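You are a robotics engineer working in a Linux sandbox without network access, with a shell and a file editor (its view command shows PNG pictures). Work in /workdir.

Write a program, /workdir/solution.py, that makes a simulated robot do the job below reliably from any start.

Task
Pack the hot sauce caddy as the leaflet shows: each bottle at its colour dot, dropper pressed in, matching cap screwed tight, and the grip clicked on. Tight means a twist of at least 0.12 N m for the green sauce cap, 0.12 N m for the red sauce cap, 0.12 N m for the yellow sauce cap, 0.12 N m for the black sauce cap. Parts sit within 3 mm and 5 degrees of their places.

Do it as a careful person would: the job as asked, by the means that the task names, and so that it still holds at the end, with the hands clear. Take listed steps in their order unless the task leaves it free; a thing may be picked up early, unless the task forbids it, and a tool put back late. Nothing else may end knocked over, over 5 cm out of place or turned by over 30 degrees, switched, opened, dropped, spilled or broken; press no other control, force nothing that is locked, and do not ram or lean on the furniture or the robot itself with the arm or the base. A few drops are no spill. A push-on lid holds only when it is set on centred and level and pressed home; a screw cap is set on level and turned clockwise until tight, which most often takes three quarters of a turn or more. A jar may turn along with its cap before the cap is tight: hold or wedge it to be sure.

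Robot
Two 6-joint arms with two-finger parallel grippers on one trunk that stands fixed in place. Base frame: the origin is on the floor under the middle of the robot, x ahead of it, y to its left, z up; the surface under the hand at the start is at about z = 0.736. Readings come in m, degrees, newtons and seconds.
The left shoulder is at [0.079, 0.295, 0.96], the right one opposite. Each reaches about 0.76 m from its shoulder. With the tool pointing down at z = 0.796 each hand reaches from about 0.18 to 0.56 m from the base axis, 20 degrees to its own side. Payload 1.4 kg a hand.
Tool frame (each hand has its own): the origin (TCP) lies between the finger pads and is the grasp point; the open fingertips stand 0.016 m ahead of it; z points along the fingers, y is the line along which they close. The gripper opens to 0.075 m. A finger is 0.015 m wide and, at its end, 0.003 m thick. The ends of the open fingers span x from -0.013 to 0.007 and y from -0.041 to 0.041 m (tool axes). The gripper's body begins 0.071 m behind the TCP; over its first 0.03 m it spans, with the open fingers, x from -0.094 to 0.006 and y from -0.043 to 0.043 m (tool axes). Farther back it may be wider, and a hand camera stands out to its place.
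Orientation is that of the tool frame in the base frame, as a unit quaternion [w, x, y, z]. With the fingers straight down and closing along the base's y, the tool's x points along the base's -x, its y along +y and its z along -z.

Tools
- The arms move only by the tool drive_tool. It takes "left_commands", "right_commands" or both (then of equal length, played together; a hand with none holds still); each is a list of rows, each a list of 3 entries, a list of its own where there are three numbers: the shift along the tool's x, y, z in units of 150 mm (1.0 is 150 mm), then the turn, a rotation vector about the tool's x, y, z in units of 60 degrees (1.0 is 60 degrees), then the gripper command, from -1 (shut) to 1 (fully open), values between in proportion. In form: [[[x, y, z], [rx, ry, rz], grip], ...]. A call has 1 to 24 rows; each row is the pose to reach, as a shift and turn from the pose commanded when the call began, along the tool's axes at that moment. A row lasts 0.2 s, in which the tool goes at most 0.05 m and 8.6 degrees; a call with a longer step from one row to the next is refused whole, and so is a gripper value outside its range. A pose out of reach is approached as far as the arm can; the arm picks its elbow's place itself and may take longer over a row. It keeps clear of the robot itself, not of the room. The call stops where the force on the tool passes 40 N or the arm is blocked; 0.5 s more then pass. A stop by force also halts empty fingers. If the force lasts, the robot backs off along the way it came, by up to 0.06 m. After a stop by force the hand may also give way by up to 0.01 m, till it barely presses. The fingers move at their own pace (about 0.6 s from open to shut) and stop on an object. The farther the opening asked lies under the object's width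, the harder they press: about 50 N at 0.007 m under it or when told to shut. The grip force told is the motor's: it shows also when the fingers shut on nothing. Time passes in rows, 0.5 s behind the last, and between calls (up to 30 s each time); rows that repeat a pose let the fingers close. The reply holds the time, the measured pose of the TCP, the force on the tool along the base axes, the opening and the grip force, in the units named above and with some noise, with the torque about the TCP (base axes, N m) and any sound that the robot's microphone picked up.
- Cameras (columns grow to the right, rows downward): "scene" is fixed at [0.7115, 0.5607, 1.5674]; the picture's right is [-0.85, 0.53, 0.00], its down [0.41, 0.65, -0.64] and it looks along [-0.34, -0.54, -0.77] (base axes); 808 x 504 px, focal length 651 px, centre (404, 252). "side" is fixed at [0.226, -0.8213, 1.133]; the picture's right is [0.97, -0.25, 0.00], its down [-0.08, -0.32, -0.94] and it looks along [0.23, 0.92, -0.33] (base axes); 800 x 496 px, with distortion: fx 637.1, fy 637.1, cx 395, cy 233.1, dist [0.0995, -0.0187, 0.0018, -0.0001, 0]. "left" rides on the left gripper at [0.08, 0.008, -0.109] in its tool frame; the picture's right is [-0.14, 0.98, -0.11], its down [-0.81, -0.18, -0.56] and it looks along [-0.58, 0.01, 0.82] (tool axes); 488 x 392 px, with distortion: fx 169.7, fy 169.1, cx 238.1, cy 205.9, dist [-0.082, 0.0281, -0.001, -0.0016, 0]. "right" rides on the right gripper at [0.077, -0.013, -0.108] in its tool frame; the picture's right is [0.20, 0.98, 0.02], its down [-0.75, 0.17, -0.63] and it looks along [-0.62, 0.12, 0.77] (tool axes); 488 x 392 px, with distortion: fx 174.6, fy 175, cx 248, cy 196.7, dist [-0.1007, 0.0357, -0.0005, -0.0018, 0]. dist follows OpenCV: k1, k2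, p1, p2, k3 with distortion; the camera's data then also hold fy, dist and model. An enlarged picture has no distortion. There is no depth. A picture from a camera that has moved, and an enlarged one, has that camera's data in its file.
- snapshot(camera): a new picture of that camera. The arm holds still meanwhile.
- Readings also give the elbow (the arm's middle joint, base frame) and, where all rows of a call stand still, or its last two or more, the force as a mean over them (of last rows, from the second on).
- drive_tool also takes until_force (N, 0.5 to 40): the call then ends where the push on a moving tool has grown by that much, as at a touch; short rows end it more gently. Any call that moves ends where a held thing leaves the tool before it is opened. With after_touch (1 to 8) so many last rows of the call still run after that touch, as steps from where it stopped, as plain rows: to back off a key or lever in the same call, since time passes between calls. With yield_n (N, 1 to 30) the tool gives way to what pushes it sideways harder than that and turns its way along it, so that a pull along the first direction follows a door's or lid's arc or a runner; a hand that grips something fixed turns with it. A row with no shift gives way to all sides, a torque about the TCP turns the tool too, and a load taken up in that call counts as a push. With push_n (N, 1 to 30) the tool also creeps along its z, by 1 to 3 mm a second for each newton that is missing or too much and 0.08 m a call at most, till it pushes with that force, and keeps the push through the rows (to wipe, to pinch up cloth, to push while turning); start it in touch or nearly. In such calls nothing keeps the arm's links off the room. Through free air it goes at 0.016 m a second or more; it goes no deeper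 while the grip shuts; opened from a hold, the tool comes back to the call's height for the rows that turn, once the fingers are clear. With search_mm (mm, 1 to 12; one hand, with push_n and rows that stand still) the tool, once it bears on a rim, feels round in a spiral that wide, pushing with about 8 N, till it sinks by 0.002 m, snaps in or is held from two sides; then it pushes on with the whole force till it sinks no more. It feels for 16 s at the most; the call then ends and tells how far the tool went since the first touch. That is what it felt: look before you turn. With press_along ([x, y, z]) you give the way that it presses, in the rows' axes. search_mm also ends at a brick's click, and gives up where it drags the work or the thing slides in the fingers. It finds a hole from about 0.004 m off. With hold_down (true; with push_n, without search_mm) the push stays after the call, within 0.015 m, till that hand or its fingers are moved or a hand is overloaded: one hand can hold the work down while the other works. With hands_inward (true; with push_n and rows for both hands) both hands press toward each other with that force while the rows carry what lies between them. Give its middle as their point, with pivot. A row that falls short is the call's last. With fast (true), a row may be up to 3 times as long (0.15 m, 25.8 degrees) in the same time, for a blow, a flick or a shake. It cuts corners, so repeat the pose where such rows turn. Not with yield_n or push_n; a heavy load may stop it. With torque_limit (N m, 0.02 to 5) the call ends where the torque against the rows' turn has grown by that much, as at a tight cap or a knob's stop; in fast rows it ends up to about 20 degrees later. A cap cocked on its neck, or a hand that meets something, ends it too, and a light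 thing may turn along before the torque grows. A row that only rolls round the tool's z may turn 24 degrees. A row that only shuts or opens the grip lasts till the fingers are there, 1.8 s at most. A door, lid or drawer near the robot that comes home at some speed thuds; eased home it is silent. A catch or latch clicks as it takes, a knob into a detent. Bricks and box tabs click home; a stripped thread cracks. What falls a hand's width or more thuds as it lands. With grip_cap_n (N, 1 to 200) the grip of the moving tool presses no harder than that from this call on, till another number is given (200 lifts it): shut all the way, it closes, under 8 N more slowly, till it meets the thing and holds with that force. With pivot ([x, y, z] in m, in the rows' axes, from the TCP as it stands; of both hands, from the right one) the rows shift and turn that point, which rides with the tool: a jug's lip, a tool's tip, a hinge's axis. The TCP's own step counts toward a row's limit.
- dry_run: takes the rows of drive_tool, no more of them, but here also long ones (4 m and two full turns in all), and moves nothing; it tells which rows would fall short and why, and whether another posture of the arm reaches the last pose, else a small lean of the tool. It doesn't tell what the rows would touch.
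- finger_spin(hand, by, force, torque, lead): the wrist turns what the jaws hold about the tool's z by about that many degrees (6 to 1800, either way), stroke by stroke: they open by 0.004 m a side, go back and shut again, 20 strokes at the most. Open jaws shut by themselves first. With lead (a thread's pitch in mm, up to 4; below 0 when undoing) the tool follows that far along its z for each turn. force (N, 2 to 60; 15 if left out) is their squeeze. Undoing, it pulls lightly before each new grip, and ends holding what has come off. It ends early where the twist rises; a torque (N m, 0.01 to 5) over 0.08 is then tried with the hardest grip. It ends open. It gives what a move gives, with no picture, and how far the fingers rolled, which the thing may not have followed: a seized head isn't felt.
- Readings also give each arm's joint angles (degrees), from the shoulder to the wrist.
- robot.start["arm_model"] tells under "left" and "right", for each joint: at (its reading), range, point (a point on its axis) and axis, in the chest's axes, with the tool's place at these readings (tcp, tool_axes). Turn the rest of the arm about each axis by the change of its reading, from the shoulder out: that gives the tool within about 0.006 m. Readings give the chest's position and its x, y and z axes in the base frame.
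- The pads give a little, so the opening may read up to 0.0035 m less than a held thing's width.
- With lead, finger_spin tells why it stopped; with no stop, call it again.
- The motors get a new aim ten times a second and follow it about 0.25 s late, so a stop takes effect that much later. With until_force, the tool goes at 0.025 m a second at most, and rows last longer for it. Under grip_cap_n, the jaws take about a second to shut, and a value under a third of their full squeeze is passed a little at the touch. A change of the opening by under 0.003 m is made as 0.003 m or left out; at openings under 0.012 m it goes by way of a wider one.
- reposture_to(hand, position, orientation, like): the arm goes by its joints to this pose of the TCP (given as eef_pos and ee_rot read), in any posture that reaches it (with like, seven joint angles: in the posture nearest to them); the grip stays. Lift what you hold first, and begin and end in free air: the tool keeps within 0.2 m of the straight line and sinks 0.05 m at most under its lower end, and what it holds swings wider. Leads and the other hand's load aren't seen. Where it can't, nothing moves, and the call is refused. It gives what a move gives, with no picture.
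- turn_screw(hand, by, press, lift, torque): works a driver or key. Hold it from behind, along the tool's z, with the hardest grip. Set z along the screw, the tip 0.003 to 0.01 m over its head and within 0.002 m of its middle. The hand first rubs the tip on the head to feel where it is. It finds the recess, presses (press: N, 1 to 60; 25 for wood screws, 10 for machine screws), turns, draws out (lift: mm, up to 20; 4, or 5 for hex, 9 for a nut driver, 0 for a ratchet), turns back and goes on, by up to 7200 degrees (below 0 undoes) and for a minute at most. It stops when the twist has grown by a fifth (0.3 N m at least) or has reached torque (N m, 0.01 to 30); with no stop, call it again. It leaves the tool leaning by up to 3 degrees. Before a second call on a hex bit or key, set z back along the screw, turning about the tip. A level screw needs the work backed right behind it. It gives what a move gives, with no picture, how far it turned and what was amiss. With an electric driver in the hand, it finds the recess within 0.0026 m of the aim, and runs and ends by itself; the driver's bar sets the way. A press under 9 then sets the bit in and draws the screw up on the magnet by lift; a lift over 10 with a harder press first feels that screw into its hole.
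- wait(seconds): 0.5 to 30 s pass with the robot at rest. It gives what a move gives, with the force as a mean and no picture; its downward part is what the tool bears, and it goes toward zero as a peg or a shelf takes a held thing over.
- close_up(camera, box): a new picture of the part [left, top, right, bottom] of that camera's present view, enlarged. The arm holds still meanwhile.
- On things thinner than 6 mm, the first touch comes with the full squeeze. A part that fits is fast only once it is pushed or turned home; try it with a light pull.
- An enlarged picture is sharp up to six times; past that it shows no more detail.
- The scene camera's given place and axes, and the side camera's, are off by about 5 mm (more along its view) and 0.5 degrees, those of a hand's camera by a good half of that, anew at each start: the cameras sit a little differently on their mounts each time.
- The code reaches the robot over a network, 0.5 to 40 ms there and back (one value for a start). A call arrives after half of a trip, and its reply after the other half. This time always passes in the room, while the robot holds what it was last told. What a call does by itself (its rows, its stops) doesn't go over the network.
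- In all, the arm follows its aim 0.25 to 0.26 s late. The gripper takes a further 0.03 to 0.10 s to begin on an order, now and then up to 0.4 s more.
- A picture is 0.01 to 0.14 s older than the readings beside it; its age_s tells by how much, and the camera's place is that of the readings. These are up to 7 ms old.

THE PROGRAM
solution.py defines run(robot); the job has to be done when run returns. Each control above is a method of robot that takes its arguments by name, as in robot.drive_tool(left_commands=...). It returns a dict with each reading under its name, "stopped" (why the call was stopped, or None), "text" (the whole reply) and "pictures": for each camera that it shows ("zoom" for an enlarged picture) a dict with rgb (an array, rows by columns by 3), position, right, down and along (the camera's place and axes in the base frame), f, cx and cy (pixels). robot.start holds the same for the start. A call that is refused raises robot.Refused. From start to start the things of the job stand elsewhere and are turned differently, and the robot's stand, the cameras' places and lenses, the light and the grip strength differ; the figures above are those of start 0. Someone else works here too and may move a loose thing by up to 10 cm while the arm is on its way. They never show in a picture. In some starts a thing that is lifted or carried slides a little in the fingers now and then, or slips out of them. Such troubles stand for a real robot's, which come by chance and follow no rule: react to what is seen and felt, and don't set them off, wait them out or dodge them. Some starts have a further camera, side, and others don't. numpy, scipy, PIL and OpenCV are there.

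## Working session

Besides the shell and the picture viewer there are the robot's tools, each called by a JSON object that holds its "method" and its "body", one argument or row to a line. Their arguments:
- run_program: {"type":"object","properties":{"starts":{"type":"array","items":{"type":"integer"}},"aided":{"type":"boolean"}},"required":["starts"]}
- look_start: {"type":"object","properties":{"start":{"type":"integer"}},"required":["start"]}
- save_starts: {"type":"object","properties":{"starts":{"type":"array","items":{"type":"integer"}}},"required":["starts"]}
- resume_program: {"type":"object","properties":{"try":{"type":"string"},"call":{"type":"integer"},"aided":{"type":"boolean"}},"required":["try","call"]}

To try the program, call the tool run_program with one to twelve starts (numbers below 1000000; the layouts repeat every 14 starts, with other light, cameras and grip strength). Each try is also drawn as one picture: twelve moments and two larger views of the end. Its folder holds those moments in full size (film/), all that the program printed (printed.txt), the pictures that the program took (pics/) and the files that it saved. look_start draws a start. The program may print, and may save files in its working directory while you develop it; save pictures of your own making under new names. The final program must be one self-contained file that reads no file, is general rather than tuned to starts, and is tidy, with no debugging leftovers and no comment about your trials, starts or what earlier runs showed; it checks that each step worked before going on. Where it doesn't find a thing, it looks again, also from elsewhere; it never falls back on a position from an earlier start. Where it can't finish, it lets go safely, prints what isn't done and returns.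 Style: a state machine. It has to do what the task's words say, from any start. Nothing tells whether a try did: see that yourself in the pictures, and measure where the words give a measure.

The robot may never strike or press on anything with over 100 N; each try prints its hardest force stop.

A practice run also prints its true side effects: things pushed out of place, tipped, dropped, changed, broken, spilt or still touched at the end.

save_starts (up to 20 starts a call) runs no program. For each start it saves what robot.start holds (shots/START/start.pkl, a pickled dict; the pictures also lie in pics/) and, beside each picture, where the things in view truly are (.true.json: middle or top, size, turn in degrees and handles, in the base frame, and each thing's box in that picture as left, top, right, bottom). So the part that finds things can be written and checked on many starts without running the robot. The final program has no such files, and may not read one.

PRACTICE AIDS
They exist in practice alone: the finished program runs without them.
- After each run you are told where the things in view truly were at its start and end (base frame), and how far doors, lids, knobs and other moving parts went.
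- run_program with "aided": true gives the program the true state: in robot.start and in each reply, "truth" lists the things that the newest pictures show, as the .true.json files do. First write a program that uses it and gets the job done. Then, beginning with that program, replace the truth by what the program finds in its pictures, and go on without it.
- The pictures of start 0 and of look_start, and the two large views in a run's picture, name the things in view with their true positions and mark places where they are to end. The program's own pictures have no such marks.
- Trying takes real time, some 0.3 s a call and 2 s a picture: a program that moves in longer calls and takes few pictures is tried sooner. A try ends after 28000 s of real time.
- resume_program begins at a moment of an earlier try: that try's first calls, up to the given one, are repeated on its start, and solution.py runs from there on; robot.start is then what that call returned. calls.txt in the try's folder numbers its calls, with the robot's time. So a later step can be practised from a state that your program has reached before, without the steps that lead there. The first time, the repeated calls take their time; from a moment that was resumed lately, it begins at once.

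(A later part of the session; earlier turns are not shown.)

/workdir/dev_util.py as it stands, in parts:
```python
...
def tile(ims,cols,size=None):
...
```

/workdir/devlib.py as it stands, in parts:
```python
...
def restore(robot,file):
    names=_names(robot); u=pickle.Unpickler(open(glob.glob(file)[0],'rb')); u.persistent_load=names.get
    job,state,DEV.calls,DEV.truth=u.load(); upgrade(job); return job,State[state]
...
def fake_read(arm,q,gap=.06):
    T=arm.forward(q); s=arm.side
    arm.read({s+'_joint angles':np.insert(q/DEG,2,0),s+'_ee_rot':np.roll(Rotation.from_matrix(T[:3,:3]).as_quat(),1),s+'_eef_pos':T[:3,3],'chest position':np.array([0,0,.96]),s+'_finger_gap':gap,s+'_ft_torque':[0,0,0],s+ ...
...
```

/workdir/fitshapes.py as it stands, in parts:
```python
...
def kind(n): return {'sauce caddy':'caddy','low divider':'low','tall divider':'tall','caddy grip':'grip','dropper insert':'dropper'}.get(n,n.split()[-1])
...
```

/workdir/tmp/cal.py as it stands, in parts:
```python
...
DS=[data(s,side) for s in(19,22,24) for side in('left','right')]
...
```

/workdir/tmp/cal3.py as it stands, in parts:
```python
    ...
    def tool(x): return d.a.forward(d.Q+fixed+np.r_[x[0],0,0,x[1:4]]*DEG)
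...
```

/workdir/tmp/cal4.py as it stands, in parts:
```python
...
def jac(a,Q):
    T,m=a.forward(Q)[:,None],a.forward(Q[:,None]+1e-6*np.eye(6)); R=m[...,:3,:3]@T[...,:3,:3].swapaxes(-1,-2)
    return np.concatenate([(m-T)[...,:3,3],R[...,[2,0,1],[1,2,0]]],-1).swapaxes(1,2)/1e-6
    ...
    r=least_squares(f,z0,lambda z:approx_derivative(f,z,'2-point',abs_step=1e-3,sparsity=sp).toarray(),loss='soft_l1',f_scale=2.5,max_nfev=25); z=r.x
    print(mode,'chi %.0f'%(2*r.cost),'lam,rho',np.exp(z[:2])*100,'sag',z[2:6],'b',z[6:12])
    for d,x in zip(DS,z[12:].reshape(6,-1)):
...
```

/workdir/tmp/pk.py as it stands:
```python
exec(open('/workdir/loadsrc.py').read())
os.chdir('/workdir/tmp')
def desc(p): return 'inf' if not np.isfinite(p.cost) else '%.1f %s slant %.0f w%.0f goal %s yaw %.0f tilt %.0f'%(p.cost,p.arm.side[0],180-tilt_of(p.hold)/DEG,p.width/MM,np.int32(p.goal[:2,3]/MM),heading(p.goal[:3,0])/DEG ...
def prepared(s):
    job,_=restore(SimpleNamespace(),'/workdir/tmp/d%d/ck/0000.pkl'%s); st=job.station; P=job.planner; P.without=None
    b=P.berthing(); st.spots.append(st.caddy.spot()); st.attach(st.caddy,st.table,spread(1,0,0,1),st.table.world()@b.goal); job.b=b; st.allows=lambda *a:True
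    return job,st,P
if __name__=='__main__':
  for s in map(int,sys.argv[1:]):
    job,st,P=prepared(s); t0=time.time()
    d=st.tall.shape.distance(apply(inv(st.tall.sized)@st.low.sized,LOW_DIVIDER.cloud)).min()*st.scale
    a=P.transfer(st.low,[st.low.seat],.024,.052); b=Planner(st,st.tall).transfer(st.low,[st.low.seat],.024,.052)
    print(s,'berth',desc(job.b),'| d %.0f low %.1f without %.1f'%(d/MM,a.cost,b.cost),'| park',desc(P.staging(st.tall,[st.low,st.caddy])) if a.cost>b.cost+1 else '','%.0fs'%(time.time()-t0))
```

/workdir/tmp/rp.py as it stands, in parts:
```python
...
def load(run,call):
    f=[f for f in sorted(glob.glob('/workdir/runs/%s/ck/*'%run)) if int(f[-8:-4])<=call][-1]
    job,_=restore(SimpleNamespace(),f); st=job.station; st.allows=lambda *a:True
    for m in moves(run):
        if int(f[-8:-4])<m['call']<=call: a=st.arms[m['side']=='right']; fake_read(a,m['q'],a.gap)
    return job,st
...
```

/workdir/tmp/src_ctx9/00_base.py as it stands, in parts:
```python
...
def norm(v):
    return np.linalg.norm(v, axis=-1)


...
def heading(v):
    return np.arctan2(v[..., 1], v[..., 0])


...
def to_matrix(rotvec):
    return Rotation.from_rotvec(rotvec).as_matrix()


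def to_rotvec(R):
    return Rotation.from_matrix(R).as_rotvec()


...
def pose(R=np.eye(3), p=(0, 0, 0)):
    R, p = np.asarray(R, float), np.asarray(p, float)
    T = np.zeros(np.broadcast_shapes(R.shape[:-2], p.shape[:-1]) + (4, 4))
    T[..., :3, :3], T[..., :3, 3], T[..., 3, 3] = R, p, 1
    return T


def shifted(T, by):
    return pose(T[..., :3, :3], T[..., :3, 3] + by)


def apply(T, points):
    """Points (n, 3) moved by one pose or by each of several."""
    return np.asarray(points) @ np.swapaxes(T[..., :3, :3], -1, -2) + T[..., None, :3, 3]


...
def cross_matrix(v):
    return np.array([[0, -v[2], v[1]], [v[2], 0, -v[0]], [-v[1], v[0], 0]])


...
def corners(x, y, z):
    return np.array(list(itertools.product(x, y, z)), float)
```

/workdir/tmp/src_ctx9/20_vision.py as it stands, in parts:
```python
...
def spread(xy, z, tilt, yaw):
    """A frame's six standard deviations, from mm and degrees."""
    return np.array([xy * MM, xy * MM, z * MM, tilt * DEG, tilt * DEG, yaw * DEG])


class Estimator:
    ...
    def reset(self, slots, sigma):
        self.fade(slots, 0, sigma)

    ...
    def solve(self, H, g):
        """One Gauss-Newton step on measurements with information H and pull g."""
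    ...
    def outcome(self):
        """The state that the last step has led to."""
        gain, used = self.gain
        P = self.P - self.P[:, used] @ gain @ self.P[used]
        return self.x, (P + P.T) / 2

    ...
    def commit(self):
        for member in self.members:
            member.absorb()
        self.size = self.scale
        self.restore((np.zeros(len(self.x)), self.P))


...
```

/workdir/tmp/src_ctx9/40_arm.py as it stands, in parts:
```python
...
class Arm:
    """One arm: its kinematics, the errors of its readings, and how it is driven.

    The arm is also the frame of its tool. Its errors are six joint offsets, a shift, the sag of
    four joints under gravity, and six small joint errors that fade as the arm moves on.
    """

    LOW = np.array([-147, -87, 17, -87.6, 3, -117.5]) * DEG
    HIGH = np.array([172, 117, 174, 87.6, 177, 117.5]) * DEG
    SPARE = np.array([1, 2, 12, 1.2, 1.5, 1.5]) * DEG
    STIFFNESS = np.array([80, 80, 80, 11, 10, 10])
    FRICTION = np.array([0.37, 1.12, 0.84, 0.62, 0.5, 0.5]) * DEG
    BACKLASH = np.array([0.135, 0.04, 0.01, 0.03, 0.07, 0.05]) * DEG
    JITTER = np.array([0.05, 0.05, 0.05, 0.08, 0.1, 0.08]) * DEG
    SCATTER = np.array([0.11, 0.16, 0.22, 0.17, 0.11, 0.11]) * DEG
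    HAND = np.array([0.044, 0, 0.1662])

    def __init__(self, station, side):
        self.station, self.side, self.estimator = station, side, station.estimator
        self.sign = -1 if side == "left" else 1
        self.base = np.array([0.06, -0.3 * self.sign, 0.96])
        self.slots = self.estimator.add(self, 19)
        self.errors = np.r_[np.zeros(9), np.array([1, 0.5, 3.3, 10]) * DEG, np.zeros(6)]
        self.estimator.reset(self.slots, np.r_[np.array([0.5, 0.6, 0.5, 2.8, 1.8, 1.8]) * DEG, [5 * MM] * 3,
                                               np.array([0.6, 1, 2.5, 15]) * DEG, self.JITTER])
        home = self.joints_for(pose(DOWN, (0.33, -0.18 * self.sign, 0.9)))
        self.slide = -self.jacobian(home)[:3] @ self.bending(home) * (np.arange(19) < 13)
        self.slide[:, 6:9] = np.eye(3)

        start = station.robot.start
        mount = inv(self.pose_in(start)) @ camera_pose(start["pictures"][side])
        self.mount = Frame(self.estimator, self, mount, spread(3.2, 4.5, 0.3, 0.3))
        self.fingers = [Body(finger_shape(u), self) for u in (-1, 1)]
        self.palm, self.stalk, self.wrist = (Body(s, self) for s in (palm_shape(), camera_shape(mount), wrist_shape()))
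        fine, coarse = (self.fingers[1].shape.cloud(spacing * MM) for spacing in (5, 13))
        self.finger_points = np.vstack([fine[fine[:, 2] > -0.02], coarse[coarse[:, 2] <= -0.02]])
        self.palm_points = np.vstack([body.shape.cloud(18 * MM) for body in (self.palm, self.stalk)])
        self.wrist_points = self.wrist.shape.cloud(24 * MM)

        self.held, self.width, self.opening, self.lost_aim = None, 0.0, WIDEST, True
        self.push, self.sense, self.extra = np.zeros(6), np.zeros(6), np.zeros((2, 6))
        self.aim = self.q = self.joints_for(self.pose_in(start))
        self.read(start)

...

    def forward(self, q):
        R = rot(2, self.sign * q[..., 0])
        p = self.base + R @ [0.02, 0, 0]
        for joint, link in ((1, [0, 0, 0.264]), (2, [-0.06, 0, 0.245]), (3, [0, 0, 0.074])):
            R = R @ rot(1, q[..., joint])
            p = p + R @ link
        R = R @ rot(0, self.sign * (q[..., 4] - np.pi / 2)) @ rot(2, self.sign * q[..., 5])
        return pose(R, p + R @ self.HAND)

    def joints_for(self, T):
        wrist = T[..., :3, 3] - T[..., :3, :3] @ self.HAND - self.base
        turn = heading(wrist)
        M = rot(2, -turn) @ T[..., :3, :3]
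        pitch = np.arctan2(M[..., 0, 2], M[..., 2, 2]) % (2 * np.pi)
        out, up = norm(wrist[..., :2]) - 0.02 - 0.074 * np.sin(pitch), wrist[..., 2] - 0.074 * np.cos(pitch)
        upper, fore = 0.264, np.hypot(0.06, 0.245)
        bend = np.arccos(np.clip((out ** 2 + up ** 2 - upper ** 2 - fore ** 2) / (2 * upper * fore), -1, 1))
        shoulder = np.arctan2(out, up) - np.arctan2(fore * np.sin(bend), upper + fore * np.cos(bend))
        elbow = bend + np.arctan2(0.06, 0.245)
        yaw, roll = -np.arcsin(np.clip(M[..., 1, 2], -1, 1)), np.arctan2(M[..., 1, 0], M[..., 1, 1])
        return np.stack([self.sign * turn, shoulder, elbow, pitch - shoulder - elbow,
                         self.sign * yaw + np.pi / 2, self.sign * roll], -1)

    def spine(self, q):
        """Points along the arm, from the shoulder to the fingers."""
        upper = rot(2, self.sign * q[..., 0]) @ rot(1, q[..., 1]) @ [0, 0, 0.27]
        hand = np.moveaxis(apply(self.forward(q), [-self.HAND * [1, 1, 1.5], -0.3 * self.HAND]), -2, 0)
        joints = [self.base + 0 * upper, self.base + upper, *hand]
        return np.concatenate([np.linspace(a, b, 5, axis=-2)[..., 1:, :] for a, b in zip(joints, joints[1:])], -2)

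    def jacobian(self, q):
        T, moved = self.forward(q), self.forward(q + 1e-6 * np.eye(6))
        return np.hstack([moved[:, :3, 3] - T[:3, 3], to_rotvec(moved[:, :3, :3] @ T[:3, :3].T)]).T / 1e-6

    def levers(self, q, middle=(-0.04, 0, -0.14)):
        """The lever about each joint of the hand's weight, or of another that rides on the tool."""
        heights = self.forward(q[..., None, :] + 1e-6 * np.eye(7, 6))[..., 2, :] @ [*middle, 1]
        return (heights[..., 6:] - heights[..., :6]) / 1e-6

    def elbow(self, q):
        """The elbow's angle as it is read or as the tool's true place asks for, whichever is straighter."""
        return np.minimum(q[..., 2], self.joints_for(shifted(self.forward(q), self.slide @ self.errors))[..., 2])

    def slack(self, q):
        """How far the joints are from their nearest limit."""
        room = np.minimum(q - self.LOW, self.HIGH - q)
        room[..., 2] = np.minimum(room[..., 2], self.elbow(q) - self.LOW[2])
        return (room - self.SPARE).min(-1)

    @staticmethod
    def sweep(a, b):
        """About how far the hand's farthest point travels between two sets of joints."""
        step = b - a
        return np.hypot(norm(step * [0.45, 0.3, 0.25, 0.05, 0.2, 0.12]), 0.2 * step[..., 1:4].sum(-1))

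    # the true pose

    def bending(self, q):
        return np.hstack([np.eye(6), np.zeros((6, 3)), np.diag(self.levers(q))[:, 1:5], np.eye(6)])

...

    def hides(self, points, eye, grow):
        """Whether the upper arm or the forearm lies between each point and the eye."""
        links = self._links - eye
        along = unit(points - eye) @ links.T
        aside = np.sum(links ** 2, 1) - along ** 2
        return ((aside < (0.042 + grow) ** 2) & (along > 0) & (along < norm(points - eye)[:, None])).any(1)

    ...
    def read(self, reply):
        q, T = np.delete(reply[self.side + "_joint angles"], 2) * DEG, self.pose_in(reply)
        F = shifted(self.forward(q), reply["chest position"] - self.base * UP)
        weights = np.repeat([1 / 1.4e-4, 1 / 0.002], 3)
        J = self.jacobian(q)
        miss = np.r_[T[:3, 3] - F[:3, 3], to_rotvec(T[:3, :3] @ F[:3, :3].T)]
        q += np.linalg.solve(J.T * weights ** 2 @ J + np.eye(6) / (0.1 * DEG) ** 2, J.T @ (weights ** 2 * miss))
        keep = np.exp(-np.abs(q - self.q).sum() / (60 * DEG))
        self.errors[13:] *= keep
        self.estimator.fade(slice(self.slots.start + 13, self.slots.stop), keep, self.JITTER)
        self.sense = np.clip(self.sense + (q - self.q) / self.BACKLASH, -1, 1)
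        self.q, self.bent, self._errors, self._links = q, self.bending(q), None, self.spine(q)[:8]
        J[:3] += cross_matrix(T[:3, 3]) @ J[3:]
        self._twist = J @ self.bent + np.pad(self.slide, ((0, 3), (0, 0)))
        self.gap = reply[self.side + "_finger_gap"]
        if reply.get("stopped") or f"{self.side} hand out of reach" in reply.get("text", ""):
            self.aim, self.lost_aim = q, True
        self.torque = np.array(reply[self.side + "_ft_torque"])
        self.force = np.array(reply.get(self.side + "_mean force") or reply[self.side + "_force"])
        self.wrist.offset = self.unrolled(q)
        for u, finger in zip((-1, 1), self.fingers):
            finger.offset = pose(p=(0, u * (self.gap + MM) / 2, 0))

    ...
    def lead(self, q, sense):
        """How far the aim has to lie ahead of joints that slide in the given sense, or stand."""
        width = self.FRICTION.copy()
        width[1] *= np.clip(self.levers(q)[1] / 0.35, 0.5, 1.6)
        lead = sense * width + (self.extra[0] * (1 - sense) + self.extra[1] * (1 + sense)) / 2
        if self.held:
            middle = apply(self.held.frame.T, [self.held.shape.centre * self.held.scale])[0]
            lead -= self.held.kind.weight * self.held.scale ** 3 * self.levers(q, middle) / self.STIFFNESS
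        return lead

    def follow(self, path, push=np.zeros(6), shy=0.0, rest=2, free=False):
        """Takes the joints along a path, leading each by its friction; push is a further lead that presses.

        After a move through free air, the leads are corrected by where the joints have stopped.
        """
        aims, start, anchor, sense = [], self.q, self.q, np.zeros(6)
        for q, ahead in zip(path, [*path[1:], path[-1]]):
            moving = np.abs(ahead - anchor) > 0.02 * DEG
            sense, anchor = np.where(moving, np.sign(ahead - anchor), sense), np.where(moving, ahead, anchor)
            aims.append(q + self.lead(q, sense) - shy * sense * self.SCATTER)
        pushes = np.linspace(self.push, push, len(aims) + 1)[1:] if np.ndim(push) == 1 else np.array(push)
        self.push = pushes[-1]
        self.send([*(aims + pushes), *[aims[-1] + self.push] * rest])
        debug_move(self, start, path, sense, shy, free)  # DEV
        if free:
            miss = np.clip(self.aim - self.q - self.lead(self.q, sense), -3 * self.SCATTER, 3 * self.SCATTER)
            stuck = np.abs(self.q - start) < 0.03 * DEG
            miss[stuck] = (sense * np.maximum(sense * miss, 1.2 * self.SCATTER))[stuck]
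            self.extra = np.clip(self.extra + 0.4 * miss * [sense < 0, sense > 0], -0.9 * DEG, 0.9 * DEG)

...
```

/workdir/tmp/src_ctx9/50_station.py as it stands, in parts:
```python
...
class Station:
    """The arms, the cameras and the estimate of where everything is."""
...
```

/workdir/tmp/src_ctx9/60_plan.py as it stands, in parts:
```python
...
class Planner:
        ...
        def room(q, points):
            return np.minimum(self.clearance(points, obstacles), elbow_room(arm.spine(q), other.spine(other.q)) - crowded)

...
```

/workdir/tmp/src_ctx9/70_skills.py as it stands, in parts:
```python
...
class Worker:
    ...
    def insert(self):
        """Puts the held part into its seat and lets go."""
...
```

```bash
cd /workdir && cat > tmp/cal7.py <<'E'
import sys; sys.argv=sys.argv[:1]; exec(open('/workdir/tmp/cal4.py').read())
for d in (DS[5],DS[1]):
    n=len(d.Q); q0=d.Q+(d.L*[0,1.33,-.3,7.2,16.2,0]-d.S*[.18,.07,.02,.035,.045,.065])*DEG
    def parts(x):
        q=q0+x[12:18]*DEG; F=d.a.forward(q); s=x[21:,None]; r=x[9:12]*DEG; v=x[6:9]*MM+np.cross(r,F[:,:3,3]-(.4,0,.8)); return q,F,s,r,v
    def res(x):
        q,F,s,r,v=parts(x); T=pose(to_matrix(s*r)@F[:,:3,:3],F[:,:3,3]+s*v+x[18:21]*MM)@d.M@pose(to_matrix(x[3:6]*DEG),x[:3]*MM)
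        return np.c_[(d.C-T)[:,:3,3],to_rotvec(d.C[:,:3,:3]@T[:,:3,:3].transpose(0,2,1))]
    sg=np.r_[[3]*3,[.3]*3,[25]*3,[1]*3,[.5]*3,[3]*3,[3]*3,np.where((d.Q[:,2]>90*DEG)&(abs(d.Q[:,4]-90*DEG)<50*DEG),.02,.5)]; x0=np.r_[np.zeros(21),np.ones(n)]
    x=least_squares(lambda x:np.r_[d.Wt@res(x).ravel(),(x-x0)/sg],x0+np.eye(n+21)[6]*20).x; e=res(x)
    print(d.name,'%.0f'%np.sum((d.Wt@e.ravel())**2),e.std(0)/([MM]*3+[DEG]*3),'w',x[6:12],'o',x[12:18],'G',x[18:21])
    q,F,s,r,v=parts(x); J=jac(d.a,q); c=np.linalg.solve(J,np.c_[v,np.tile(r,(n,1))][...,None])[...,0]/DEG; sv=np.linalg.svd(J*np.r_[1,1,1,.3,.3,.3][:,None])[1][:,-1]
    for i in np.argsort(s[:,0])[np.r_[0:17,17:n:4]] if d is DS[5] else np.argsort(s[:,0])[:12]: print(np.int32(d.Q[i,1:5]/DEG),'s %.2f'%s[i,0],np.int32(c[i,1:]),'%.0f %.0f sv %.3f'%(norm(c[i]),norm(c[i])*s[i,0],sv[i]))
E
python tmp/cal7.py| sed 's/  */ /g;s/\[ /[/g'
```

```text
24r 375 [0.30 0.48 0.80 0.08 0.10 0.09] w [34.60 0.14 0.38 -0.14 -1.10 -0.33] o [0.91 0.52 0.30 6.21 1.29 -2.48] G [-2.52 2.90 0.46]
[69 32 17 8] s 0.32 [20 -43 29 0 -7] 56 18 sv 0.016
[60 32 74 34] s 0.36 [17 -33 18 0 -3] 42 15 sv 0.023
[55 30 79 85] s 0.41 [15 -29 13 0 -1] 36 15 sv 0.024
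[67 34 33 63] s 0.42 [13 -27 14 0 -2] 34 14 sv 0.029
[54 42 5 14] s 0.45 [11 -23 14 0 -3] 30 13 sv 0.030
[42 35 43 32] s 0.50 [12 -23 12 0 -3] 30 15 sv 0.026
[62 34 38 103] s 0.50 [11 -22 9 0 -2] 27 13 sv 0.029
[58 40 23 42] s 0.52 [10 -20 11 0 -2] 26 14 sv 0.035
[61 50 47 41] s 0.52 [9 -20 9 0 0] 24 13 sv 0.045
[58 38 63 99] s 0.53 [10 -20 8 0 -2] 25 13 sv 0.034
[11 114 -4 7] s 0.53 [5 -9 15 -1 -12] 23 12 sv 0.026
[62 61 72 11] s 0.60 [8 -16 9 0 -1] 21 13 sv 0.030
[36 36 78 69] s 0.62 [9 -17 7 0 -2] 21 13 sv 0.033
[31 88 16 7] s 0.74 [6 -11 10 0 -6] 18 13 sv 0.022
[54 60 -1 37] s 0.79 [6 -12 7 -1 -2] 17 13 sv 0.058
[32 51 45 72] s 0.79 [8 -13 4 0 -1] 16 13 sv 0.050
[41 72 63 38] s 0.83 [6 -12 4 0 0] 14 12 sv 0.064
[35 76 4 16] s 0.85 [6 -11 9 0 -5] 17 14 sv 0.045
[43 101 35 11] s 0.89 [5 -10 7 0 -3] 14 13 sv 0.033
[-5 102 41 104] s 0.98 [4 -2 -2 0 -3] 7 7 sv 0.104
[28 61 30 55] s 0.99 [5 -8 3 -1 -2] 12 11 sv 0.059
[4 120 5 58] s 1.00 [4 -5 1 -1 -3] 9 9 sv 0.102
[22 98 3 39] s 1.00 [4 -7 4 0 -3] 11 11 sv 0.078
[-3 101 26 66] s 1.01 [5 -4 0 0 -1] 8 8 sv 0.097
19r 309 [0.32 0.46 0.64 0.06 0.08 0.10] w [22.16 9.88 9.44 0.71 -1.59 0.60] o [-0.68 0.74 0.85 4.45 1.00 -0.62] G [2.13 -0.63 -3.61]
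[69 30 17 8] s 0.23 [14 -31 18 0 -3] 40 9 sv 0.015
[60 33 74 35] s 0.27 [10 -23 12 0 -1] 29 8 sv 0.025
[61 39 42 45] s 0.45 [7 -17 9 0 -1] 22 10 sv 0.034
[62 38 40 129] s 0.58 [6 -14 5 0 -1] 16 9 sv 0.034
[55 53 31 42] s 0.62 [5 -12 6 0 0] 15 9 sv 0.049
[30 38 74 83] s 0.63 [6 -12 4 0 0] 15 9 sv 0.036
[40 39 73 126] s 0.73 [5 -11 3 0 -1] 14 10 sv 0.035
[29 54 55 18] s 0.75 [5 -10 4 0 -1] 12 9 sv 0.036
[56 51 23 77] s 0.76 [4 -10 5 0 -1] 13 10 sv 0.051
[49 67 81 51] s 0.85 [3 -9 3 0 0] 11 9 sv 0.070
[45 67 54 87] s 0.95 [3 -8 3 0 -1] 10 9 sv 0.070
[11 64 52 92] s 0.96 [2 -4 0 0 -1] 5 5 sv 0.067
```

```bash
cd /workdir && cat > tmp/cal8.py <<'E'
import sys; MODES=sys.argv[1:]; sys.argv=sys.argv[:1]; exec(open('/workdir/tmp/cal4.py').read())
from scipy.optimize._numdiff import approx_derivative
def model(d,x,g,mode):
    dq=(x[12:18]+d.L*np.r_[0,g[2:6],0]-d.S*g[6:12])*DEG; q=d.Q+dq; F=d.a.forward(q); r=x[9:12]*DEG; v=x[6:9]*MM+np.cross(r,F[:,:3,3]-(.4,-.2*d.a.sign,.85)); w=np.c_[v,np.tile(r,(len(q),1))]
    W=np.r_[1,1,1,[np.exp(g[12])]*3]; lam=np.exp(g[1]) if 'd' in mode else 1e-5
    def dls(at,w): J=jac(d.a,at)*W[:,None]; return (J.swapaxes(1,2)@np.linalg.solve(J@J.swapaxes(1,2)+lam**2*np.eye(6),(W*w)[...,None]))[...,0]
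    c=dls(d.Q if 'Q' in mode else q,w)
    ref=norm(dq) if 'A' in mode else norm(x[12:18]*DEG) if 'B' in mode else np.abs(dq).max(1) if 'M' in mode else x[21]*DEG+4
    size=(lambda c:np.abs(c).max(1)) if 'm' in mode else norm
    clip=lambda c:np.minimum(1,g[0]*ref/np.maximum(size(c),1e-9))[:,None]; s=clip(c)
    for _ in range(mode.count('i')):
        c=c*s if 'c' in mode else c; H=d.a.forward(q+c); c=c+dls(q+c,w-np.c_[(H-F)[:,:3,3],to_rotvec(H[:,:3,:3]@F[:,:3,:3].swapaxes(1,2))]); s=clip(c)
    T=pose(to_matrix(s*r)@F[:,:3,:3],F[:,:3,3]+s*v) if 'l' in mode else d.a.forward(q+s*c)
    T=shifted(T,x[18:21]*MM)@d.M@pose(to_matrix(x[3:6]*DEG),x[:3]*MM)
    return np.c_[(d.C-T)[:,:3,3],to_rotvec(d.C[:,:3,:3]@T[:,:3,:3].transpose(0,2,1))]
sg=np.r_[[3]*3,[.3]*3,[25]*3,[1]*3,[.6]*3,[3]*3,[3]*3,3]; N=len(sg); NG=13
for mode in MODES:
    def f(z): return np.concatenate([np.r_[d.Wt@model(d,x,z[:NG],mode).ravel(),x/sg] for d,x in zip(DS,z[NG:].reshape(6,-1))])
    X=np.zeros((6,N)); X[:,15:18]=[(2.1,2.3,-1.4),(4.5,1,-.6),(.2,.8,-5),(-.5,-1.3,2.5),(1,-1.2,-2),(6.2,1.3,-2.5)]; X[:,6]=X[:,15]*4.6; X[:,10]=-1.1
    z0=np.r_[1.9,np.log(.02),1.35,-.3,7,16,.18,.07,.02,.03,.04,.06,-.5,X.ravel()]; ns=[len(d.Q)*6+N for d in DS]
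    sp=np.zeros((sum(ns),len(z0)),bool); sp[:,:NG]=1
    for k in range(6): sp[sum(ns[:k]):sum(ns[:k+1]),NG+N*k:NG+N+N*k]=1
    r=least_squares(f,z0,lambda z:approx_derivative(f,z,'2-point',abs_step=1e-3,sparsity=sp).toarray(),loss='soft_l1',f_scale=2.5,max_nfev=30); z=r.x
    print(mode,'chi %.0f'%(2*r.cost),'k %.2f'%z[0],'lam,rho',np.exp(z[[1,12]])*100,*(('sag',z[2:6],'b',z[6:12]) if 'v' in mode else ()))
    for d,x in zip(DS,z[NG:].reshape(6,-1)):
        e=model(d,x,z[:NG],mode); print('  ',d.name,'%.0f'%np.sum((d.Wt@e.ravel())**2),e.std(0)/([MM]*3+[DEG]*3),'w',x[6:12],'o',x[12:18],'G',x[18:]) if 'v' in mode else 0
E
python tmp/cal8.py l x Q d Qd i ii di dii lm dm Qdm dim 2>&1 | sed 's/  */ /g;s/\[ /[/g'
```

```text
l chi 1643 k 0.05 lam,rho [14698.68 0.04]
x chi 5554 k 0.74 lam,rho [0.09 0.03]
Q chi 5334 k 0.62 lam,rho [14.89 0.03]
d chi 5353 k 1.90 lam,rho [2.23 81.73]
Qd chi 5212 k 0.76 lam,rho [1.98 65.95]
i chi 16370 k 1.90 lam,rho [2.00 60.65]
ii chi 7387 k 1.90 lam,rho [2.00 60.61]
di chi 5472 k 1.90 lam,rho [4.57 168.09]
dii chi 5297 k 0.07 lam,rho [7.90 195.50]
lm chi 1636 k 0.04 lam,rho [14698.68 1320.80]
dm chi 5353 k 1.90 lam,rho [2.23 81.73]
Qdm chi 5212 k 0.76 lam,rho [1.98 65.95]
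dim chi 5472 k 1.90 lam,rho [4.57 168.09]
```

```bash
cd /workdir && sed -i 's/x\[21\]\*DEG+4/(x[21]+4)*DEG/' tmp/cal8.py; python tmp/cal8.py lv x Q d i ici lm lA lB lMm xA icA dA dicA 2>&1 | sed 's/  */ /g;s/\[ /[/g'
```

```text
lv chi 1654 k 3.01 lam,rho [2.00 60.64] sag [1.41 -0.21 7.12 16.90] b [0.17 0.09 0.02 0.04 0.05 0.06]
 19l 263 [0.37 0.54 0.42 0.07 0.09 0.05] w [10.65 -4.20 0.08 -0.40 -0.85 -0.53] o [0.05 0.33 0.22 2.11 2.29 -1.41] G [0.51 -1.20 0.51 0.67]
 19r 392 [0.42 0.62 0.66 0.06 0.09 0.09] w [22.69 8.90 6.53 0.74 -1.64 0.71] o [-0.76 0.83 0.58 4.63 0.99 -0.59] G [1.81 -0.28 -3.56 -0.89]
 22l 194 [0.47 0.51 0.44 0.07 0.09 0.05] w [1.30 -3.97 -0.48 -0.05 -1.39 0.16] o [-0.14 0.13 0.09 0.24 0.77 -5.05] G [0.11 -1.33 -0.16 -0.06]
 22r 250 [0.63 0.84 0.81 0.10 0.12 0.08] w [1.52 -2.74 2.36 -0.13 -1.18 0.13] o [-0.21 0.48 0.43 -0.46 -1.29 2.53] G [1.20 -1.01 0.74 -0.01]
 24l 201 [0.27 0.25 0.30 0.07 0.08 0.05] w [8.42 3.57 3.91 -0.04 -1.08 -0.17] o [-0.22 0.37 0.16 1.05 -1.21 -2.01] G [1.48 1.50 1.21 0.46]
 24r 596 [0.83 0.45 0.77 0.08 0.10 0.08] w [29.54 0.34 0.64 -0.07 -1.05 -0.27] o [0.83 0.51 0.15 6.32 1.30 -2.52] G [-0.07 3.52 0.10 -0.31]
x chi 1618 k 2.55 lam,rho [2.00 60.68]
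Q chi 1392 k 2.63 lam,rho [2.00 60.63]
d chi 1611 k 2.77 lam,rho [0.00 1683.93]
i chi 2646 k 2.78 lam,rho [2.00 60.46]
ici chi 1746 k 3.03 lam,rho [2.00 60.72]
lm chi 1629 k 2.30 lam,rho [2.00 60.67]
lA chi 2179 k 1.52 lam,rho [2.00 60.65]
lB chi 1784 k 1.68 lam,rho [2.00 60.65]
lMm chi 1812 k 1.37 lam,rho [2.00 60.65]
xA chi 2310 k 1.56 lam,rho [2.00 60.65]
icA chi 2300 k 1.56 lam,rho [2.00 60.65]
dA chi 2198 k 1.57 lam,rho [0.52 126.09]
dicA chi 2246 k 1.63 lam,rho [1.79 167.05]
```

```bash
cd /workdir && python - <<'E'
s=open('tmp/cal8.py').read()
s=s.replace("ref=norm(dq) if 'A' in mode else","ref=norm(x[6:9])*DEG/7+np.exp(g[1])*50*DEG if 'W' in mode else abs(x[12:18]).max()*DEG if 'N' in mode else norm(dq) if 'A' in mode else").replace("s=clip(c)\n    for _","s=clip(c+dq*('T' in mode))\n    for _")
open('tmp/cal8.py','w').write(s)
E
python tmp/cal8.py Qv Qm Qd QB QA QBm QNm QW QWm QT 2>&1 | sed 's/  */ /g;s/\[ /[/g'
```

```text
Qv chi 1392 k 2.63 lam,rho [2.00 60.63] sag [1.31 -0.08 6.98 16.22] b [0.18 0.09 0.02 0.04 0.05 0.06]
 19l 176 [0.29 0.36 0.36 0.07 0.08 0.04] w [10.08 -6.50 4.34 -0.36 -0.86 -0.35] o [0.25 0.21 0.38 2.06 2.27 -1.35] G [2.07 1.95 -3.67 -0.62]
 19r 308 [0.42 0.44 0.55 0.05 0.08 0.06] w [22.40 8.60 7.91 0.75 -1.75 0.69] o [-0.73 0.89 0.62 4.63 1.03 -0.49] G [2.36 0.60 -3.54 -0.32]
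 22l 165 [0.45 0.47 0.43 0.07 0.09 0.04] w [2.85 -8.34 -2.08 -0.02 -1.33 0.06] o [-0.24 0.12 0.06 0.25 0.77 -5.02] G [-1.62 2.36 0.99 0.46]
 22r 241 [0.58 0.81 0.77 0.09 0.10 0.07] w [2.92 -1.40 -0.48 -0.14 -1.16 -0.02] o [-0.07 0.51 0.39 -0.47 -1.29 2.51] G [0.01 -3.15 3.48 -2.08]
 24l 171 [0.24 0.25 0.28 0.07 0.08 0.04] w [8.22 3.26 1.93 -0.04 -1.01 0.06] o [-0.03 0.36 0.13 1.04 -1.19 -2.01] G [1.82 2.99 2.84 1.05]
 24r 475 [0.75 0.30 0.58 0.07 0.09 0.06] w [29.28 -0.12 2.56 -0.07 -1.32 -0.36] o [0.85 0.65 0.13 6.38 1.38 -2.55] G [1.13 4.67 0.36 0.21]
Qm chi 1252 k 2.02 lam,rho [2.00e+00 5.72e+13]
Qd chi 1389 k 2.80 lam,rho [0.16 16.59]
QB chi 1459 k 1.69 lam,rho [2.00 60.65]
QA chi 1508 k 1.60 lam,rho [2.00 60.65]
QBm chi 1356 k 1.35 lam,rho [2.00 60.66]
QNm chi 1364 k 1.46 lam,rho [2.00 60.66]
QW chi 1429 k 0.95 lam,rho [14.42 60.65]
QWm chi 1260 k 0.41 lam,rho [33.19 58.50]
QT chi 1526 k 3.51 lam,rho [2.00 0.09]
```

```bash
cd /workdir && sed -i "s/ref=norm(x\[6:9\])\*DEG/ref=4*DEG if 'C' in mode else norm(x[6:9])*DEG/" tmp/cal8.py; echo "    pickle.dump(z,open('cal8.pkl','wb'))" >> tmp/cal8.py; python tmp/cal8.py QCmT QCmv 2>&1 | sed 's/  */ /g;s/\[ /[/g'; for s in 19 22; do grep "found" runs/042_start$s/log.txt | sed 's/  */ /g;s/\[ /[/g' | sed -n '1p;3p;6p'; done
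```

```text
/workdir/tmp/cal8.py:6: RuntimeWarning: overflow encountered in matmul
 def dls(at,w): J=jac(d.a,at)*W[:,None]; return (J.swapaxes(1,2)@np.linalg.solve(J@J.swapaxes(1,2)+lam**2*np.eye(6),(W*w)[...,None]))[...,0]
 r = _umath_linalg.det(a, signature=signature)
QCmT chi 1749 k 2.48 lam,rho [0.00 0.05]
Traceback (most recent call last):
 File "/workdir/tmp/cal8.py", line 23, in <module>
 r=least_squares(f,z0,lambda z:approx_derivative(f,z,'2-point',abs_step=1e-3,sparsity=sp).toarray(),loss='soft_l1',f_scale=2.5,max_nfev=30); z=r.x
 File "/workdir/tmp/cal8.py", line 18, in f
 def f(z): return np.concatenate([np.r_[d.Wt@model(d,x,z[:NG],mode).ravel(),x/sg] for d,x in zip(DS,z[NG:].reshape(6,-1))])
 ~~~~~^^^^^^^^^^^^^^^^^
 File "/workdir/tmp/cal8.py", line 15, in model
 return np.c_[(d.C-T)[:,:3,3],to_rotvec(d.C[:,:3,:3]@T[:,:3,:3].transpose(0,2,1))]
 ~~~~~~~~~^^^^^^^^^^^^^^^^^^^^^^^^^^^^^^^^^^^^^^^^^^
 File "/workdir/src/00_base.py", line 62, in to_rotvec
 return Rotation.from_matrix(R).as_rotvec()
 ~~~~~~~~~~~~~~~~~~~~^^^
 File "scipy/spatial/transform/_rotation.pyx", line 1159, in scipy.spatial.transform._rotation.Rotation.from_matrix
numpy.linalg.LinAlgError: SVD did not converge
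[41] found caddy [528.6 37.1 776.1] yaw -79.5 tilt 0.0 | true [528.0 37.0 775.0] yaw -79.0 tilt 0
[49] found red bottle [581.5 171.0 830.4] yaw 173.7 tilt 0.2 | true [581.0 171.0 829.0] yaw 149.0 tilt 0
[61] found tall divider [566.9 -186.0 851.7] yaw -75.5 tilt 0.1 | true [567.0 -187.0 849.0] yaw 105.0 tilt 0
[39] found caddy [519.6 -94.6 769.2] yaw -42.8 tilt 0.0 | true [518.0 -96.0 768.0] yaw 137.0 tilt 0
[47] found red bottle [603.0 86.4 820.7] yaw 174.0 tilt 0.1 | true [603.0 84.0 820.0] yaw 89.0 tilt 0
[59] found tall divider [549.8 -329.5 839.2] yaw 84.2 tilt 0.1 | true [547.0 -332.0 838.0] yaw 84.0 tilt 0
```

```bash
cd /workdir && sed -i "s/\[np.exp(g\[12\])\]\*3/[1]*3/; s/shifted(T,x\[18:21\]\*MM)/shifted(T,(x[18:21]+{'19':(.5,.3,1.5),'22':(1.5,2,1),'24':(2.5,1.3,-1)}[d.name[:2]])*MM)/; s/\[3\]\*3,\[3\]\*3,3\]/[3]*3,[1.2]*3,3]/" tmp/cal8.py; python tmp/cal8.py QCmv 2>&1 | sed 's/  */ /g;s/\[ /[/g' | tail -8
cat > tmp/cal9.py <<'E'
import sys; sys.argv=sys.argv[:1]; exec(open('/workdir/tmp/cal8.py').read())
z8=pickle.load(open('cal8.pkl','rb')); g=z8[:13]; X=z8[13:].reshape(6,-1)
def kabsch(d,x,h,g):
    a=d.a; P=corners(*[(-1,0,1)]*3)*h[3:6]+[h[0],h[1],h[2]]; P[:,1]*=-a.sign; az=heading(P-a.base)*h[6]
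    Q=a.joints_for(pose(rot(2,az)@DOWN@rot(1,-h[7]),P)); dq=(x[12:18]+a.levers(Q)*np.r_[0,g[2:6],0])*DEG; e=(jac(a,Q)@dq[...,None])[:,:3,0]
    A=np.vstack([np.c_[np.eye(3),-cross_matrix(p-(.4,-.2*a.sign,.85))] for p in P]); return -np.linalg.lstsq(A,e.ravel(),rcond=None)[0]/np.repeat([MM,DEG],3)
h0=np.array([.36,.2,.85,.08,.15,.05,0,0])
def f(z):
    h,g2=z[:8],np.r_[z[8:20],0]
    return np.concatenate([np.r_[d.Wt@model(d,x,g2,'QCm').ravel(),x/sg,(x[6:12]-kabsch(d,x,h,g2))/np.repeat([1.5,.15],3)] for d,x in zip(DS,z[20:].reshape(6,-1))]+[(h-h0)/[.1,.1,.1,.05,.1,.05,1,.3]])
z0=np.r_[h0,g[:12],X.ravel()]; ns=[len(d.Q)*6+N+6 for d in DS]; sp=np.zeros((sum(ns)+8,len(z0)),bool); sp[:,:20]=1
for k in range(6): sp[sum(ns[:k]):sum(ns[:k+1]),20+N*k:20+N+N*k]=1
r=least_squares(f,z0,lambda z:approx_derivative(f,z,'2-point',abs_step=1e-4,sparsity=sp).toarray(),loss='soft_l1',f_scale=2.5,max_nfev=40); z=r.x; print(2*r.cost,z[:8],z[8:20])
for d,x in zip(DS,z[20:].reshape(6,-1)): print(d.name,x[6:12],'-k',x[6:12]-kabsch(d,x,z[:8],z[8:20]),'o',x[12:18])
E
python tmp/cal9.py 2>&1 | sed 's/  */ /g;s/\[ /[/g' | tail
```

```text
QCmv chi 1299 k 2.12 lam,rho [2.45e-29 1.77e+17] sag [1.33 -0.12 7.10 16.18] b [0.18 0.09 0.02 0.04 0.05 0.06]
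 19l 191 [0.30 0.38 0.36 0.07 0.08 0.04] w [10.88 -7.14 1.89 -0.36 -0.85 -0.40] o [0.18 0.22 0.35 2.07 2.27 -1.35] G [0.50 1.88 -2.61 0.00]
 19r 308 [0.43 0.44 0.54 0.06 0.09 0.06] w [22.83 8.65 7.93 0.74 -1.77 0.72] o [-0.76 0.90 0.63 4.62 1.03 -0.49] G [1.33 0.41 -4.77 0.00]
 22l 168 [0.44 0.47 0.42 0.07 0.09 0.04] w [1.63 -7.88 -2.16 -0.02 -1.33 0.13] o [-0.15 0.10 0.08 0.25 0.77 -5.03] G [-1.57 0.33 0.06 -0.00]
 22r 246 [0.66 0.78 0.84 0.09 0.12 0.08] w [2.94 -5.85 2.71 -0.16 -1.14 0.00] o [-0.07 0.47 0.40 -0.46 -1.29 2.51] G [-1.41 -0.67 -0.79 0.00]
 24l 173 [0.25 0.26 0.28 0.07 0.08 0.04] w [6.59 3.84 5.07 -0.04 -1.01 0.02] o [-0.08 0.35 0.14 1.04 -1.19 -2.01] G [0.79 0.83 0.65 0.00]
 24r 261 [0.45 0.33 0.54 0.06 0.08 0.06] w [28.91 -0.87 2.36 -0.16 -1.35 -0.33] o [0.86 0.68 0.04 6.41 1.36 -2.54] G [-1.08 3.20 1.53 0.00]
1349.3939734946196 [0.45 0.30 0.90 0.10 0.09 0.05 -0.43 0.00] [2.11 -70.27 1.34 -0.13 7.13 16.15 0.18 0.09 0.01 0.04 0.05 0.06]
19l [11.26 -6.97 3.21 -0.35 -0.86 -0.35] -k [-0.03 -0.61 -0.97 -0.10 0.13 -0.18] o [0.20 0.17 0.42 2.04 2.27 -1.35]
19r [22.77 8.63 7.84 0.74 -1.76 0.72] -k [-0.23 0.62 0.92 0.58 -0.14 -0.13] o [-0.76 0.90 0.63 4.62 1.03 -0.52]
22l [1.56 -8.23 -0.26 -0.02 -1.33 0.01] -k [-0.59 -0.60 -3.93 0.08 -0.44 0.26] o [-0.25 0.11 0.08 0.25 0.77 -5.06]
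22r [2.45 -6.19 4.54 -0.16 -1.14 -0.08] -k [0.37 -0.63 -2.38 -0.03 0.10 0.09] o [0.00 0.47 0.40 -0.45 -1.29 2.54]
24l [7.22 3.86 4.63 -0.03 -1.01 0.12] -k [0.15 2.03 0.37 -0.15 0.08 -0.15] o [0.02 0.34 0.15 1.04 -1.19 -1.94]
24r [28.88 -0.87 2.33 -0.15 -1.35 -0.33] -k [-1.13 -1.95 -0.07 -0.31 -0.01 0.26] o [0.84 0.68 0.04 6.41 1.36 -2.46]
```

```bash
cd /workdir && cat ed.py; grep -n "elbow(\|\.slide\|\.bent\|bending\|offsets(\|levers(\|jacobian(\|\.errors" src/[5-8]*.py devlib.py tmp/pk.py | cut -c1-170; cat > tmp/e9.py <<'E'
import sys; sys.path.insert(0,'/workdir')
from ed import *
f='/workdir/src/40_arm.py'; s=open(f).read()
def cut(a,b,new):
    global s
    i=s.index(a); j=s.index(b,i); s=s[:i]+new+s[j:]
cut("    The arm is also the frame","    \"\"\"\n\n    LOW",'''    The arm is also the frame of its tool. Its errors are six joint offsets, the measure of its sag,
    what its calibration is off by, and six small joint errors that fade as the arm moves on.
''')
cut("    BACKLASH =","    SCATTER",'''    BACKLASH = np.array([0.17, 0.08, 0.02, 0.04, 0.05, 0.06]) * DEG
    SAG = np.array([0, 1.33, -0.12, 7.1, 16.2, 0]) * DEG
    COMPLIANCE = np.array([0, 0.06, 0.02, 0.36, 0.57, 0.7]) * DEG
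    JITTER = np.array([0.06, 0.06, 0.06, 0.1, 0.12, 0.1]) * DEG
''')
cut("    HAND =","\n    def __init__",'''    LINKS = np.array([(20, 0, 0), (0, 0, 264), (-60, 0, 245), (0, 0, 74), (0, 0, 0), (44, 0, 166.2)]) * MM
    HAND = LINKS[-1]
''')
cut("        self.slots = self.estimator.add(self, 19)","        start = station.robot.start",'''        self.slots, self.calibration = self.estimator.add(self, 19), self.calibrated()
        self.errors = np.r_[0, 0.45 * DEG, 0.3 * DEG, 0, 0, 0, 1, np.zeros(12)]
        self.estimator.reset(self.slots, np.r_[np.array([0.5, 0.45, 0.4, 2.8, 1.8, 2.2]) * DEG, 0.07,
                                               spread(3, 3.5, 0.35, 0.3), self.JITTER])

''')
cut("    def forward(self, q):","    def joints_for",'''    def chain(self, q):
        """The tool's pose, and for each joint its axis and a point on it."""
        R, p, joints = np.eye(3), self.base, []
        for angle, axis, link in zip(np.moveaxis(q - np.eye(6)[4] * np.pi / 2, -1, 0), (2, 1, 1, 1, 0, 2), self.LINKS):
            sense = 1 if axis == 1 else self.sign
            R = R @ rot(axis, sense * angle)
            joints.append((sense * R[..., axis], p))
            p = p + R @ link
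        return pose(R, p), joints

    def forward(self, q):
        return self.chain(q)[0]

    def screws(self, q, at=0):
        """How each joint moves (three rows) and turns (three rows) the tool, told at a point of the room."""
        return np.stack([np.concatenate([np.cross(axis, at - p), axis], -1) for axis, p in self.chain(q)[1]], -1)

''')
cut("    def jacobian(self, q):","    @staticmethod",'''    def jacobian(self, q):
        return self.screws(q, self.forward(q)[:3, 3])

    def levers(self, q, middle=(-0.04, 0, -0.14)):
        """The lever about each joint of the hand's weight, or of another that rides on the tool."""
        T, joints = self.chain(q)
        x, y = np.moveaxis(T[..., :2, :] @ [*middle, 1], -1, 0)
        return np.stack([axis[..., 1] * (x - p[..., 0]) - axis[..., 0] * (y - p[..., 1]) for axis, p in joints], -1)

    def burden(self, q):
        """The torque of the held part about each joint."""
        if not self.held:
            return 0
        middle = apply(self.held.frame.T, [self.held.shape.centre * self.held.scale])[0]
        return self.held.kind.weight * self.held.scale ** 3 * self.levers(q, middle)

    def slack(self, q):
        """How far the joints are from their nearest limit."""
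        return (np.minimum(q - self.LOW, self.HIGH - q) - self.SPARE).min(-1)

''')
cut("    def bending(self, q):","    def hides(",'''    def calibrated(self):
        """The twist by which the robot's own calibration makes up for each error where the hand mostly works."""
        middle, rest = np.array([0.43, -0.29 * self.sign, 0.88]), np.eye(6)
        points = middle + corners((-0.08, 0.08), (-0.08, 0.08), (-0.04, 0.04))
        moves = np.vstack([np.hstack([np.eye(3), -cross_matrix(p)]) for p in points])
        misses = np.vstack([self.jacobian(q)[:3] @ np.column_stack([np.eye(6), self.SAG * self.levers(q)])
                            for q in self.joints_for(pose(DOWN, points))])
        rest[:3, 3:] = cross_matrix(middle)
        return np.hstack([-np.linalg.pinv(moves) @ misses, rest, np.zeros((6, 6))])

    def offsets(self, q, errors):
        """True joint angles less their readings. The calibration turns no joint by more than 0.15 rad."""
        turns = np.linalg.solve(self.screws(q) + 1e-9 * np.eye(6), (errors @ self.calibration.T)[..., None])[..., 0]
        turns /= np.maximum(np.abs(turns).max(-1, keepdims=True) / 0.15, 1)
        sag = self.SAG * self.levers(q) + self.COMPLIANCE * self.burden(q)
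        return turns + errors[..., :6] + errors[..., 6:7] * sag + errors[..., 13:]

    def world(self):
        errors = self.errors + self.estimator.x[self.slots]
        if not np.array_equal(errors, self._errors):
            *others, q = self.q + self.offsets(self.q, errors + 1e-7 * np.eye(20, 19)) - self.BACKLASH * self.sense
            self._errors, self._world, self._twist = errors, self.forward(q), self.screws(q) @ (others - q).T / 1e-7
        return self._world

    def twist(self):
        self.world()
        return np.pad(self._twist, ((0, 0), (self.slots.start, len(self.estimator.x) - self.slots.stop)))

    def absorb(self):
        self.errors = self.errors + self.estimator.x[self.slots]

    def rough_solve(self, T, rounds=2):
        """The joint readings that put the tool truly at each pose, but for the backlash."""
        q = true = self.joints_for(T)
        for _ in range(rounds):
            q = true - self.offsets(q, self.errors)
        return q

    def solve(self, T):
        q = self.rough_solve(T, 7)
        step = q + self.BACKLASH * self.sense - self.q
        return q + self.BACKLASH * np.where(np.abs(step) > 0.02 * DEG, np.sign(step), self.sense)

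    def predict(self, q):
        """About where the tool truly is at joint readings."""
        return self.forward(q + self.offsets(q, self.errors))

''')
cut("        self.q, self.bent,","        self.gap =",'''        self.q, self._errors, self._links = q, None, self.spine(q)[:8]
''')
cut("        if self.held:\n            middle","\n    def follow",'''        return lead - self.burden(q) / self.STIFFNESS
''')
open(f,'w').write(s)
E
python tmp/e9.py; cat > tmp/cal10.py <<'E'
import sys; sys.argv=sys.argv[:1]; exec(open('/workdir/tmp/cal.py').read())
np.set_printoptions(precision=1)
for d in DS:
    st=Station(SimpleNamespace(start=dev_util.load(0))); a=st.arms[d.a.side=='right']; a.mount.T=d.M.copy(); e=st.estimator; e.reset(a.mount.slots,spread(1,1,.2,.2)); X=[]
    for i,(q,s,C) in enumerate(zip(d.Q,d.S,d.C)):
        fake_read(a,q); a.sense=s; R=d.R[6*i:6*i+6,6*i:6*i+6].copy(); R[:3,:3]-=.9*d.R[:3,-6:-3] if 0 else 0; R=np.diag([.3e-3]*3+[.06*DEG]*3)**2
        for it in range(4):
            T=a.mount.world(); M=a.mount.twist(); M[:3]-=cross_matrix(T[:3,3])@M[3:]; r=np.r_[(C-T)[:3,3],to_rotvec(C[:3,:3]@T[:3,:3].T)]
            if not it: X.append((r@inv(M@e.P@M.T+R)@r,norm(r[:3])/MM))
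            e.solve(M.T@inv(R)@M,M.T@inv(R)@r)
        e.restore(e.outcome()); e.commit()
    X=np.array(X); print(d.name,'chi',X[:4,0],np.percentile(X[:,0],[50,90,100]),'mm',X[:4,1],np.percentile(X[4:,1],[50,90,100]),a.errors[:6]/DEG,a.errors[6:7]*10,a.errors[7:10]/MM,a.errors[10:13]/DEG)
    T=a.predict(d.Q); print('   ik',[np.percentile(norm((a.predict(a.rough_solve(T,n))-T)[:,:3,3])/MM,[50,90,100]) for n in(1,2,3,7)])
T=np.tile(T,(100,1,1)); t=time.time(); a.rough_solve(T); print(time.time()-t); t=time.time(); [a.solve(T[0]) for _ in range(100)]; print(time.time()-t)
E
python tmp/cal10.py 2>&1 | sed 's/  */ /g;s/\[ /[/g;s/array//g' | tail -16
```

```text
import glob
def sub(name,a,b,count=1):
    p=glob.glob(f'/workdir/src/*{name}*.py')[0] if '.' not in name else '/workdir/'+name
    s=open(p).read(); assert a in s,(name,a[:60]); open(p,'w').write(s.replace(a,b) if count==0 else s.replace(a,b,count))
def between(name,a,b,new):
    p=glob.glob(f'/workdir/src/*{name}*.py')[0] if '.' not in name else '/workdir/'+name
    s=open(p).read(); i=s.index(a); j=s.index(b,i+1) if b else len(s); open(p,'w').write(s[:i]+new+s[j:])
src/60_plan.py:256:        able = arm.elbow(options) > min(arm.elbow(q), arm.LOW[2] + arm.SPARE[2])
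src/70_skills.py:176:        return np.eye(6)[1] * depth / self.arm.levers(self.arm.q, self.foot().mean(0))[1]
19l chi [4.0 3.5 1.9 2.4] [2.1 5.6 12.9] mm [7.6 1.9 1.1 1.1] [0.6 1.0 1.8] [0.0 0.2 0.4 2.1 2.3 -1.4] [9.5] [1.5 1.6 -3.9] [-0.1 0.3 -0.1]
 ik [([0.5, 1.0, 3.8]), ([0.0, 0.2, 0.3]), ([0.0, 0.0, 0.1]), ([0.0, 0.0, 0.0])]
19r chi [4.9 3.8 2.7 4.5] [3.8 13.1 25.2] mm [10.2 1.3 1.7 1.6] [0.9 1.6 3.7] [-0.9 1.1 0.6 4.5 1.0 -0.6] [10.4] [2.5 0.8 -3.6] [0.6 0.2 -0.3]
 ik [([1.8, 2.6, 2.8]), ([0.1, 0.2, 0.3]), ([0.0, 0.0, 0.0]), ([0.0, 0.0, 0.0])]
22l chi [7.6 1.2 3.6 4.0] [3.1 6.0 8.8] mm [7.7 1.0 2.5 1.3] [0.6 1.1 1.3] [-0.0 0.0 0.2 0.3 0.8 -5.1] [9.3] [-1.5 1.1 -4.4] [0.1 -0.4 0.5]
 ik [([0.3, 0.5, 0.7]), ([0.0, 0.1, 0.1]), ([0.0, 0.0, 0.0]), ([0.0, 0.0, 0.0])]
22r chi [1.8 2.5 3.4 1.2] [2.5 7.5 174.6] mm [3.9 0.9 1.3 0.6] [0.7 1.1 7.3] [0.0 0.3 0.5 -0.5 -1.3 2.5] [9.0] [1.0 0.9 -4.3] [-0.1 0.3 0.2]
 ik [([0.2, 0.3, 0.7]), ([0.0, 0.0, 0.1]), ([0.0, 0.0, 0.0]), ([0.0, 0.0, 0.0])]
24l chi [5.9 3.9 4.2 2.8] [2.3 5.8 71.8] mm [12.7 0.4 1.1 0.4] [0.5 0.9 3.5] [-0.6 0.3 0.2 1.0 -1.2 -2.1] [10.2] [3.6 4.7 0.1] [-0.1 0.2 -0.1]
 ik [([0.3, 1.0, 2.0]), ([0.0, 0.1, 0.4]), ([0.0, 0.0, 0.1]), ([0.0, 0.0, 0.0])]
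24r chi [10.9 2.4 3.9 15.8] [18.6 97.2 191.1] mm [12.7 0.7 1.3 2.9] [2.3 4.1 5.9] [1.0 1.1 -0.9 6.8 1.4 -2.2] [9.1] [1.0 0.5 1.0] [-0.4 0.4 0.3]
 ik [([2.6, 3.4, 9.2]), ([0.1, 0.2, 1.2]), ([0.0, 0.0, 0.2]), ([0.0, 0.0, 0.0])]
0.017343997955322266
0.17933106422424316
```

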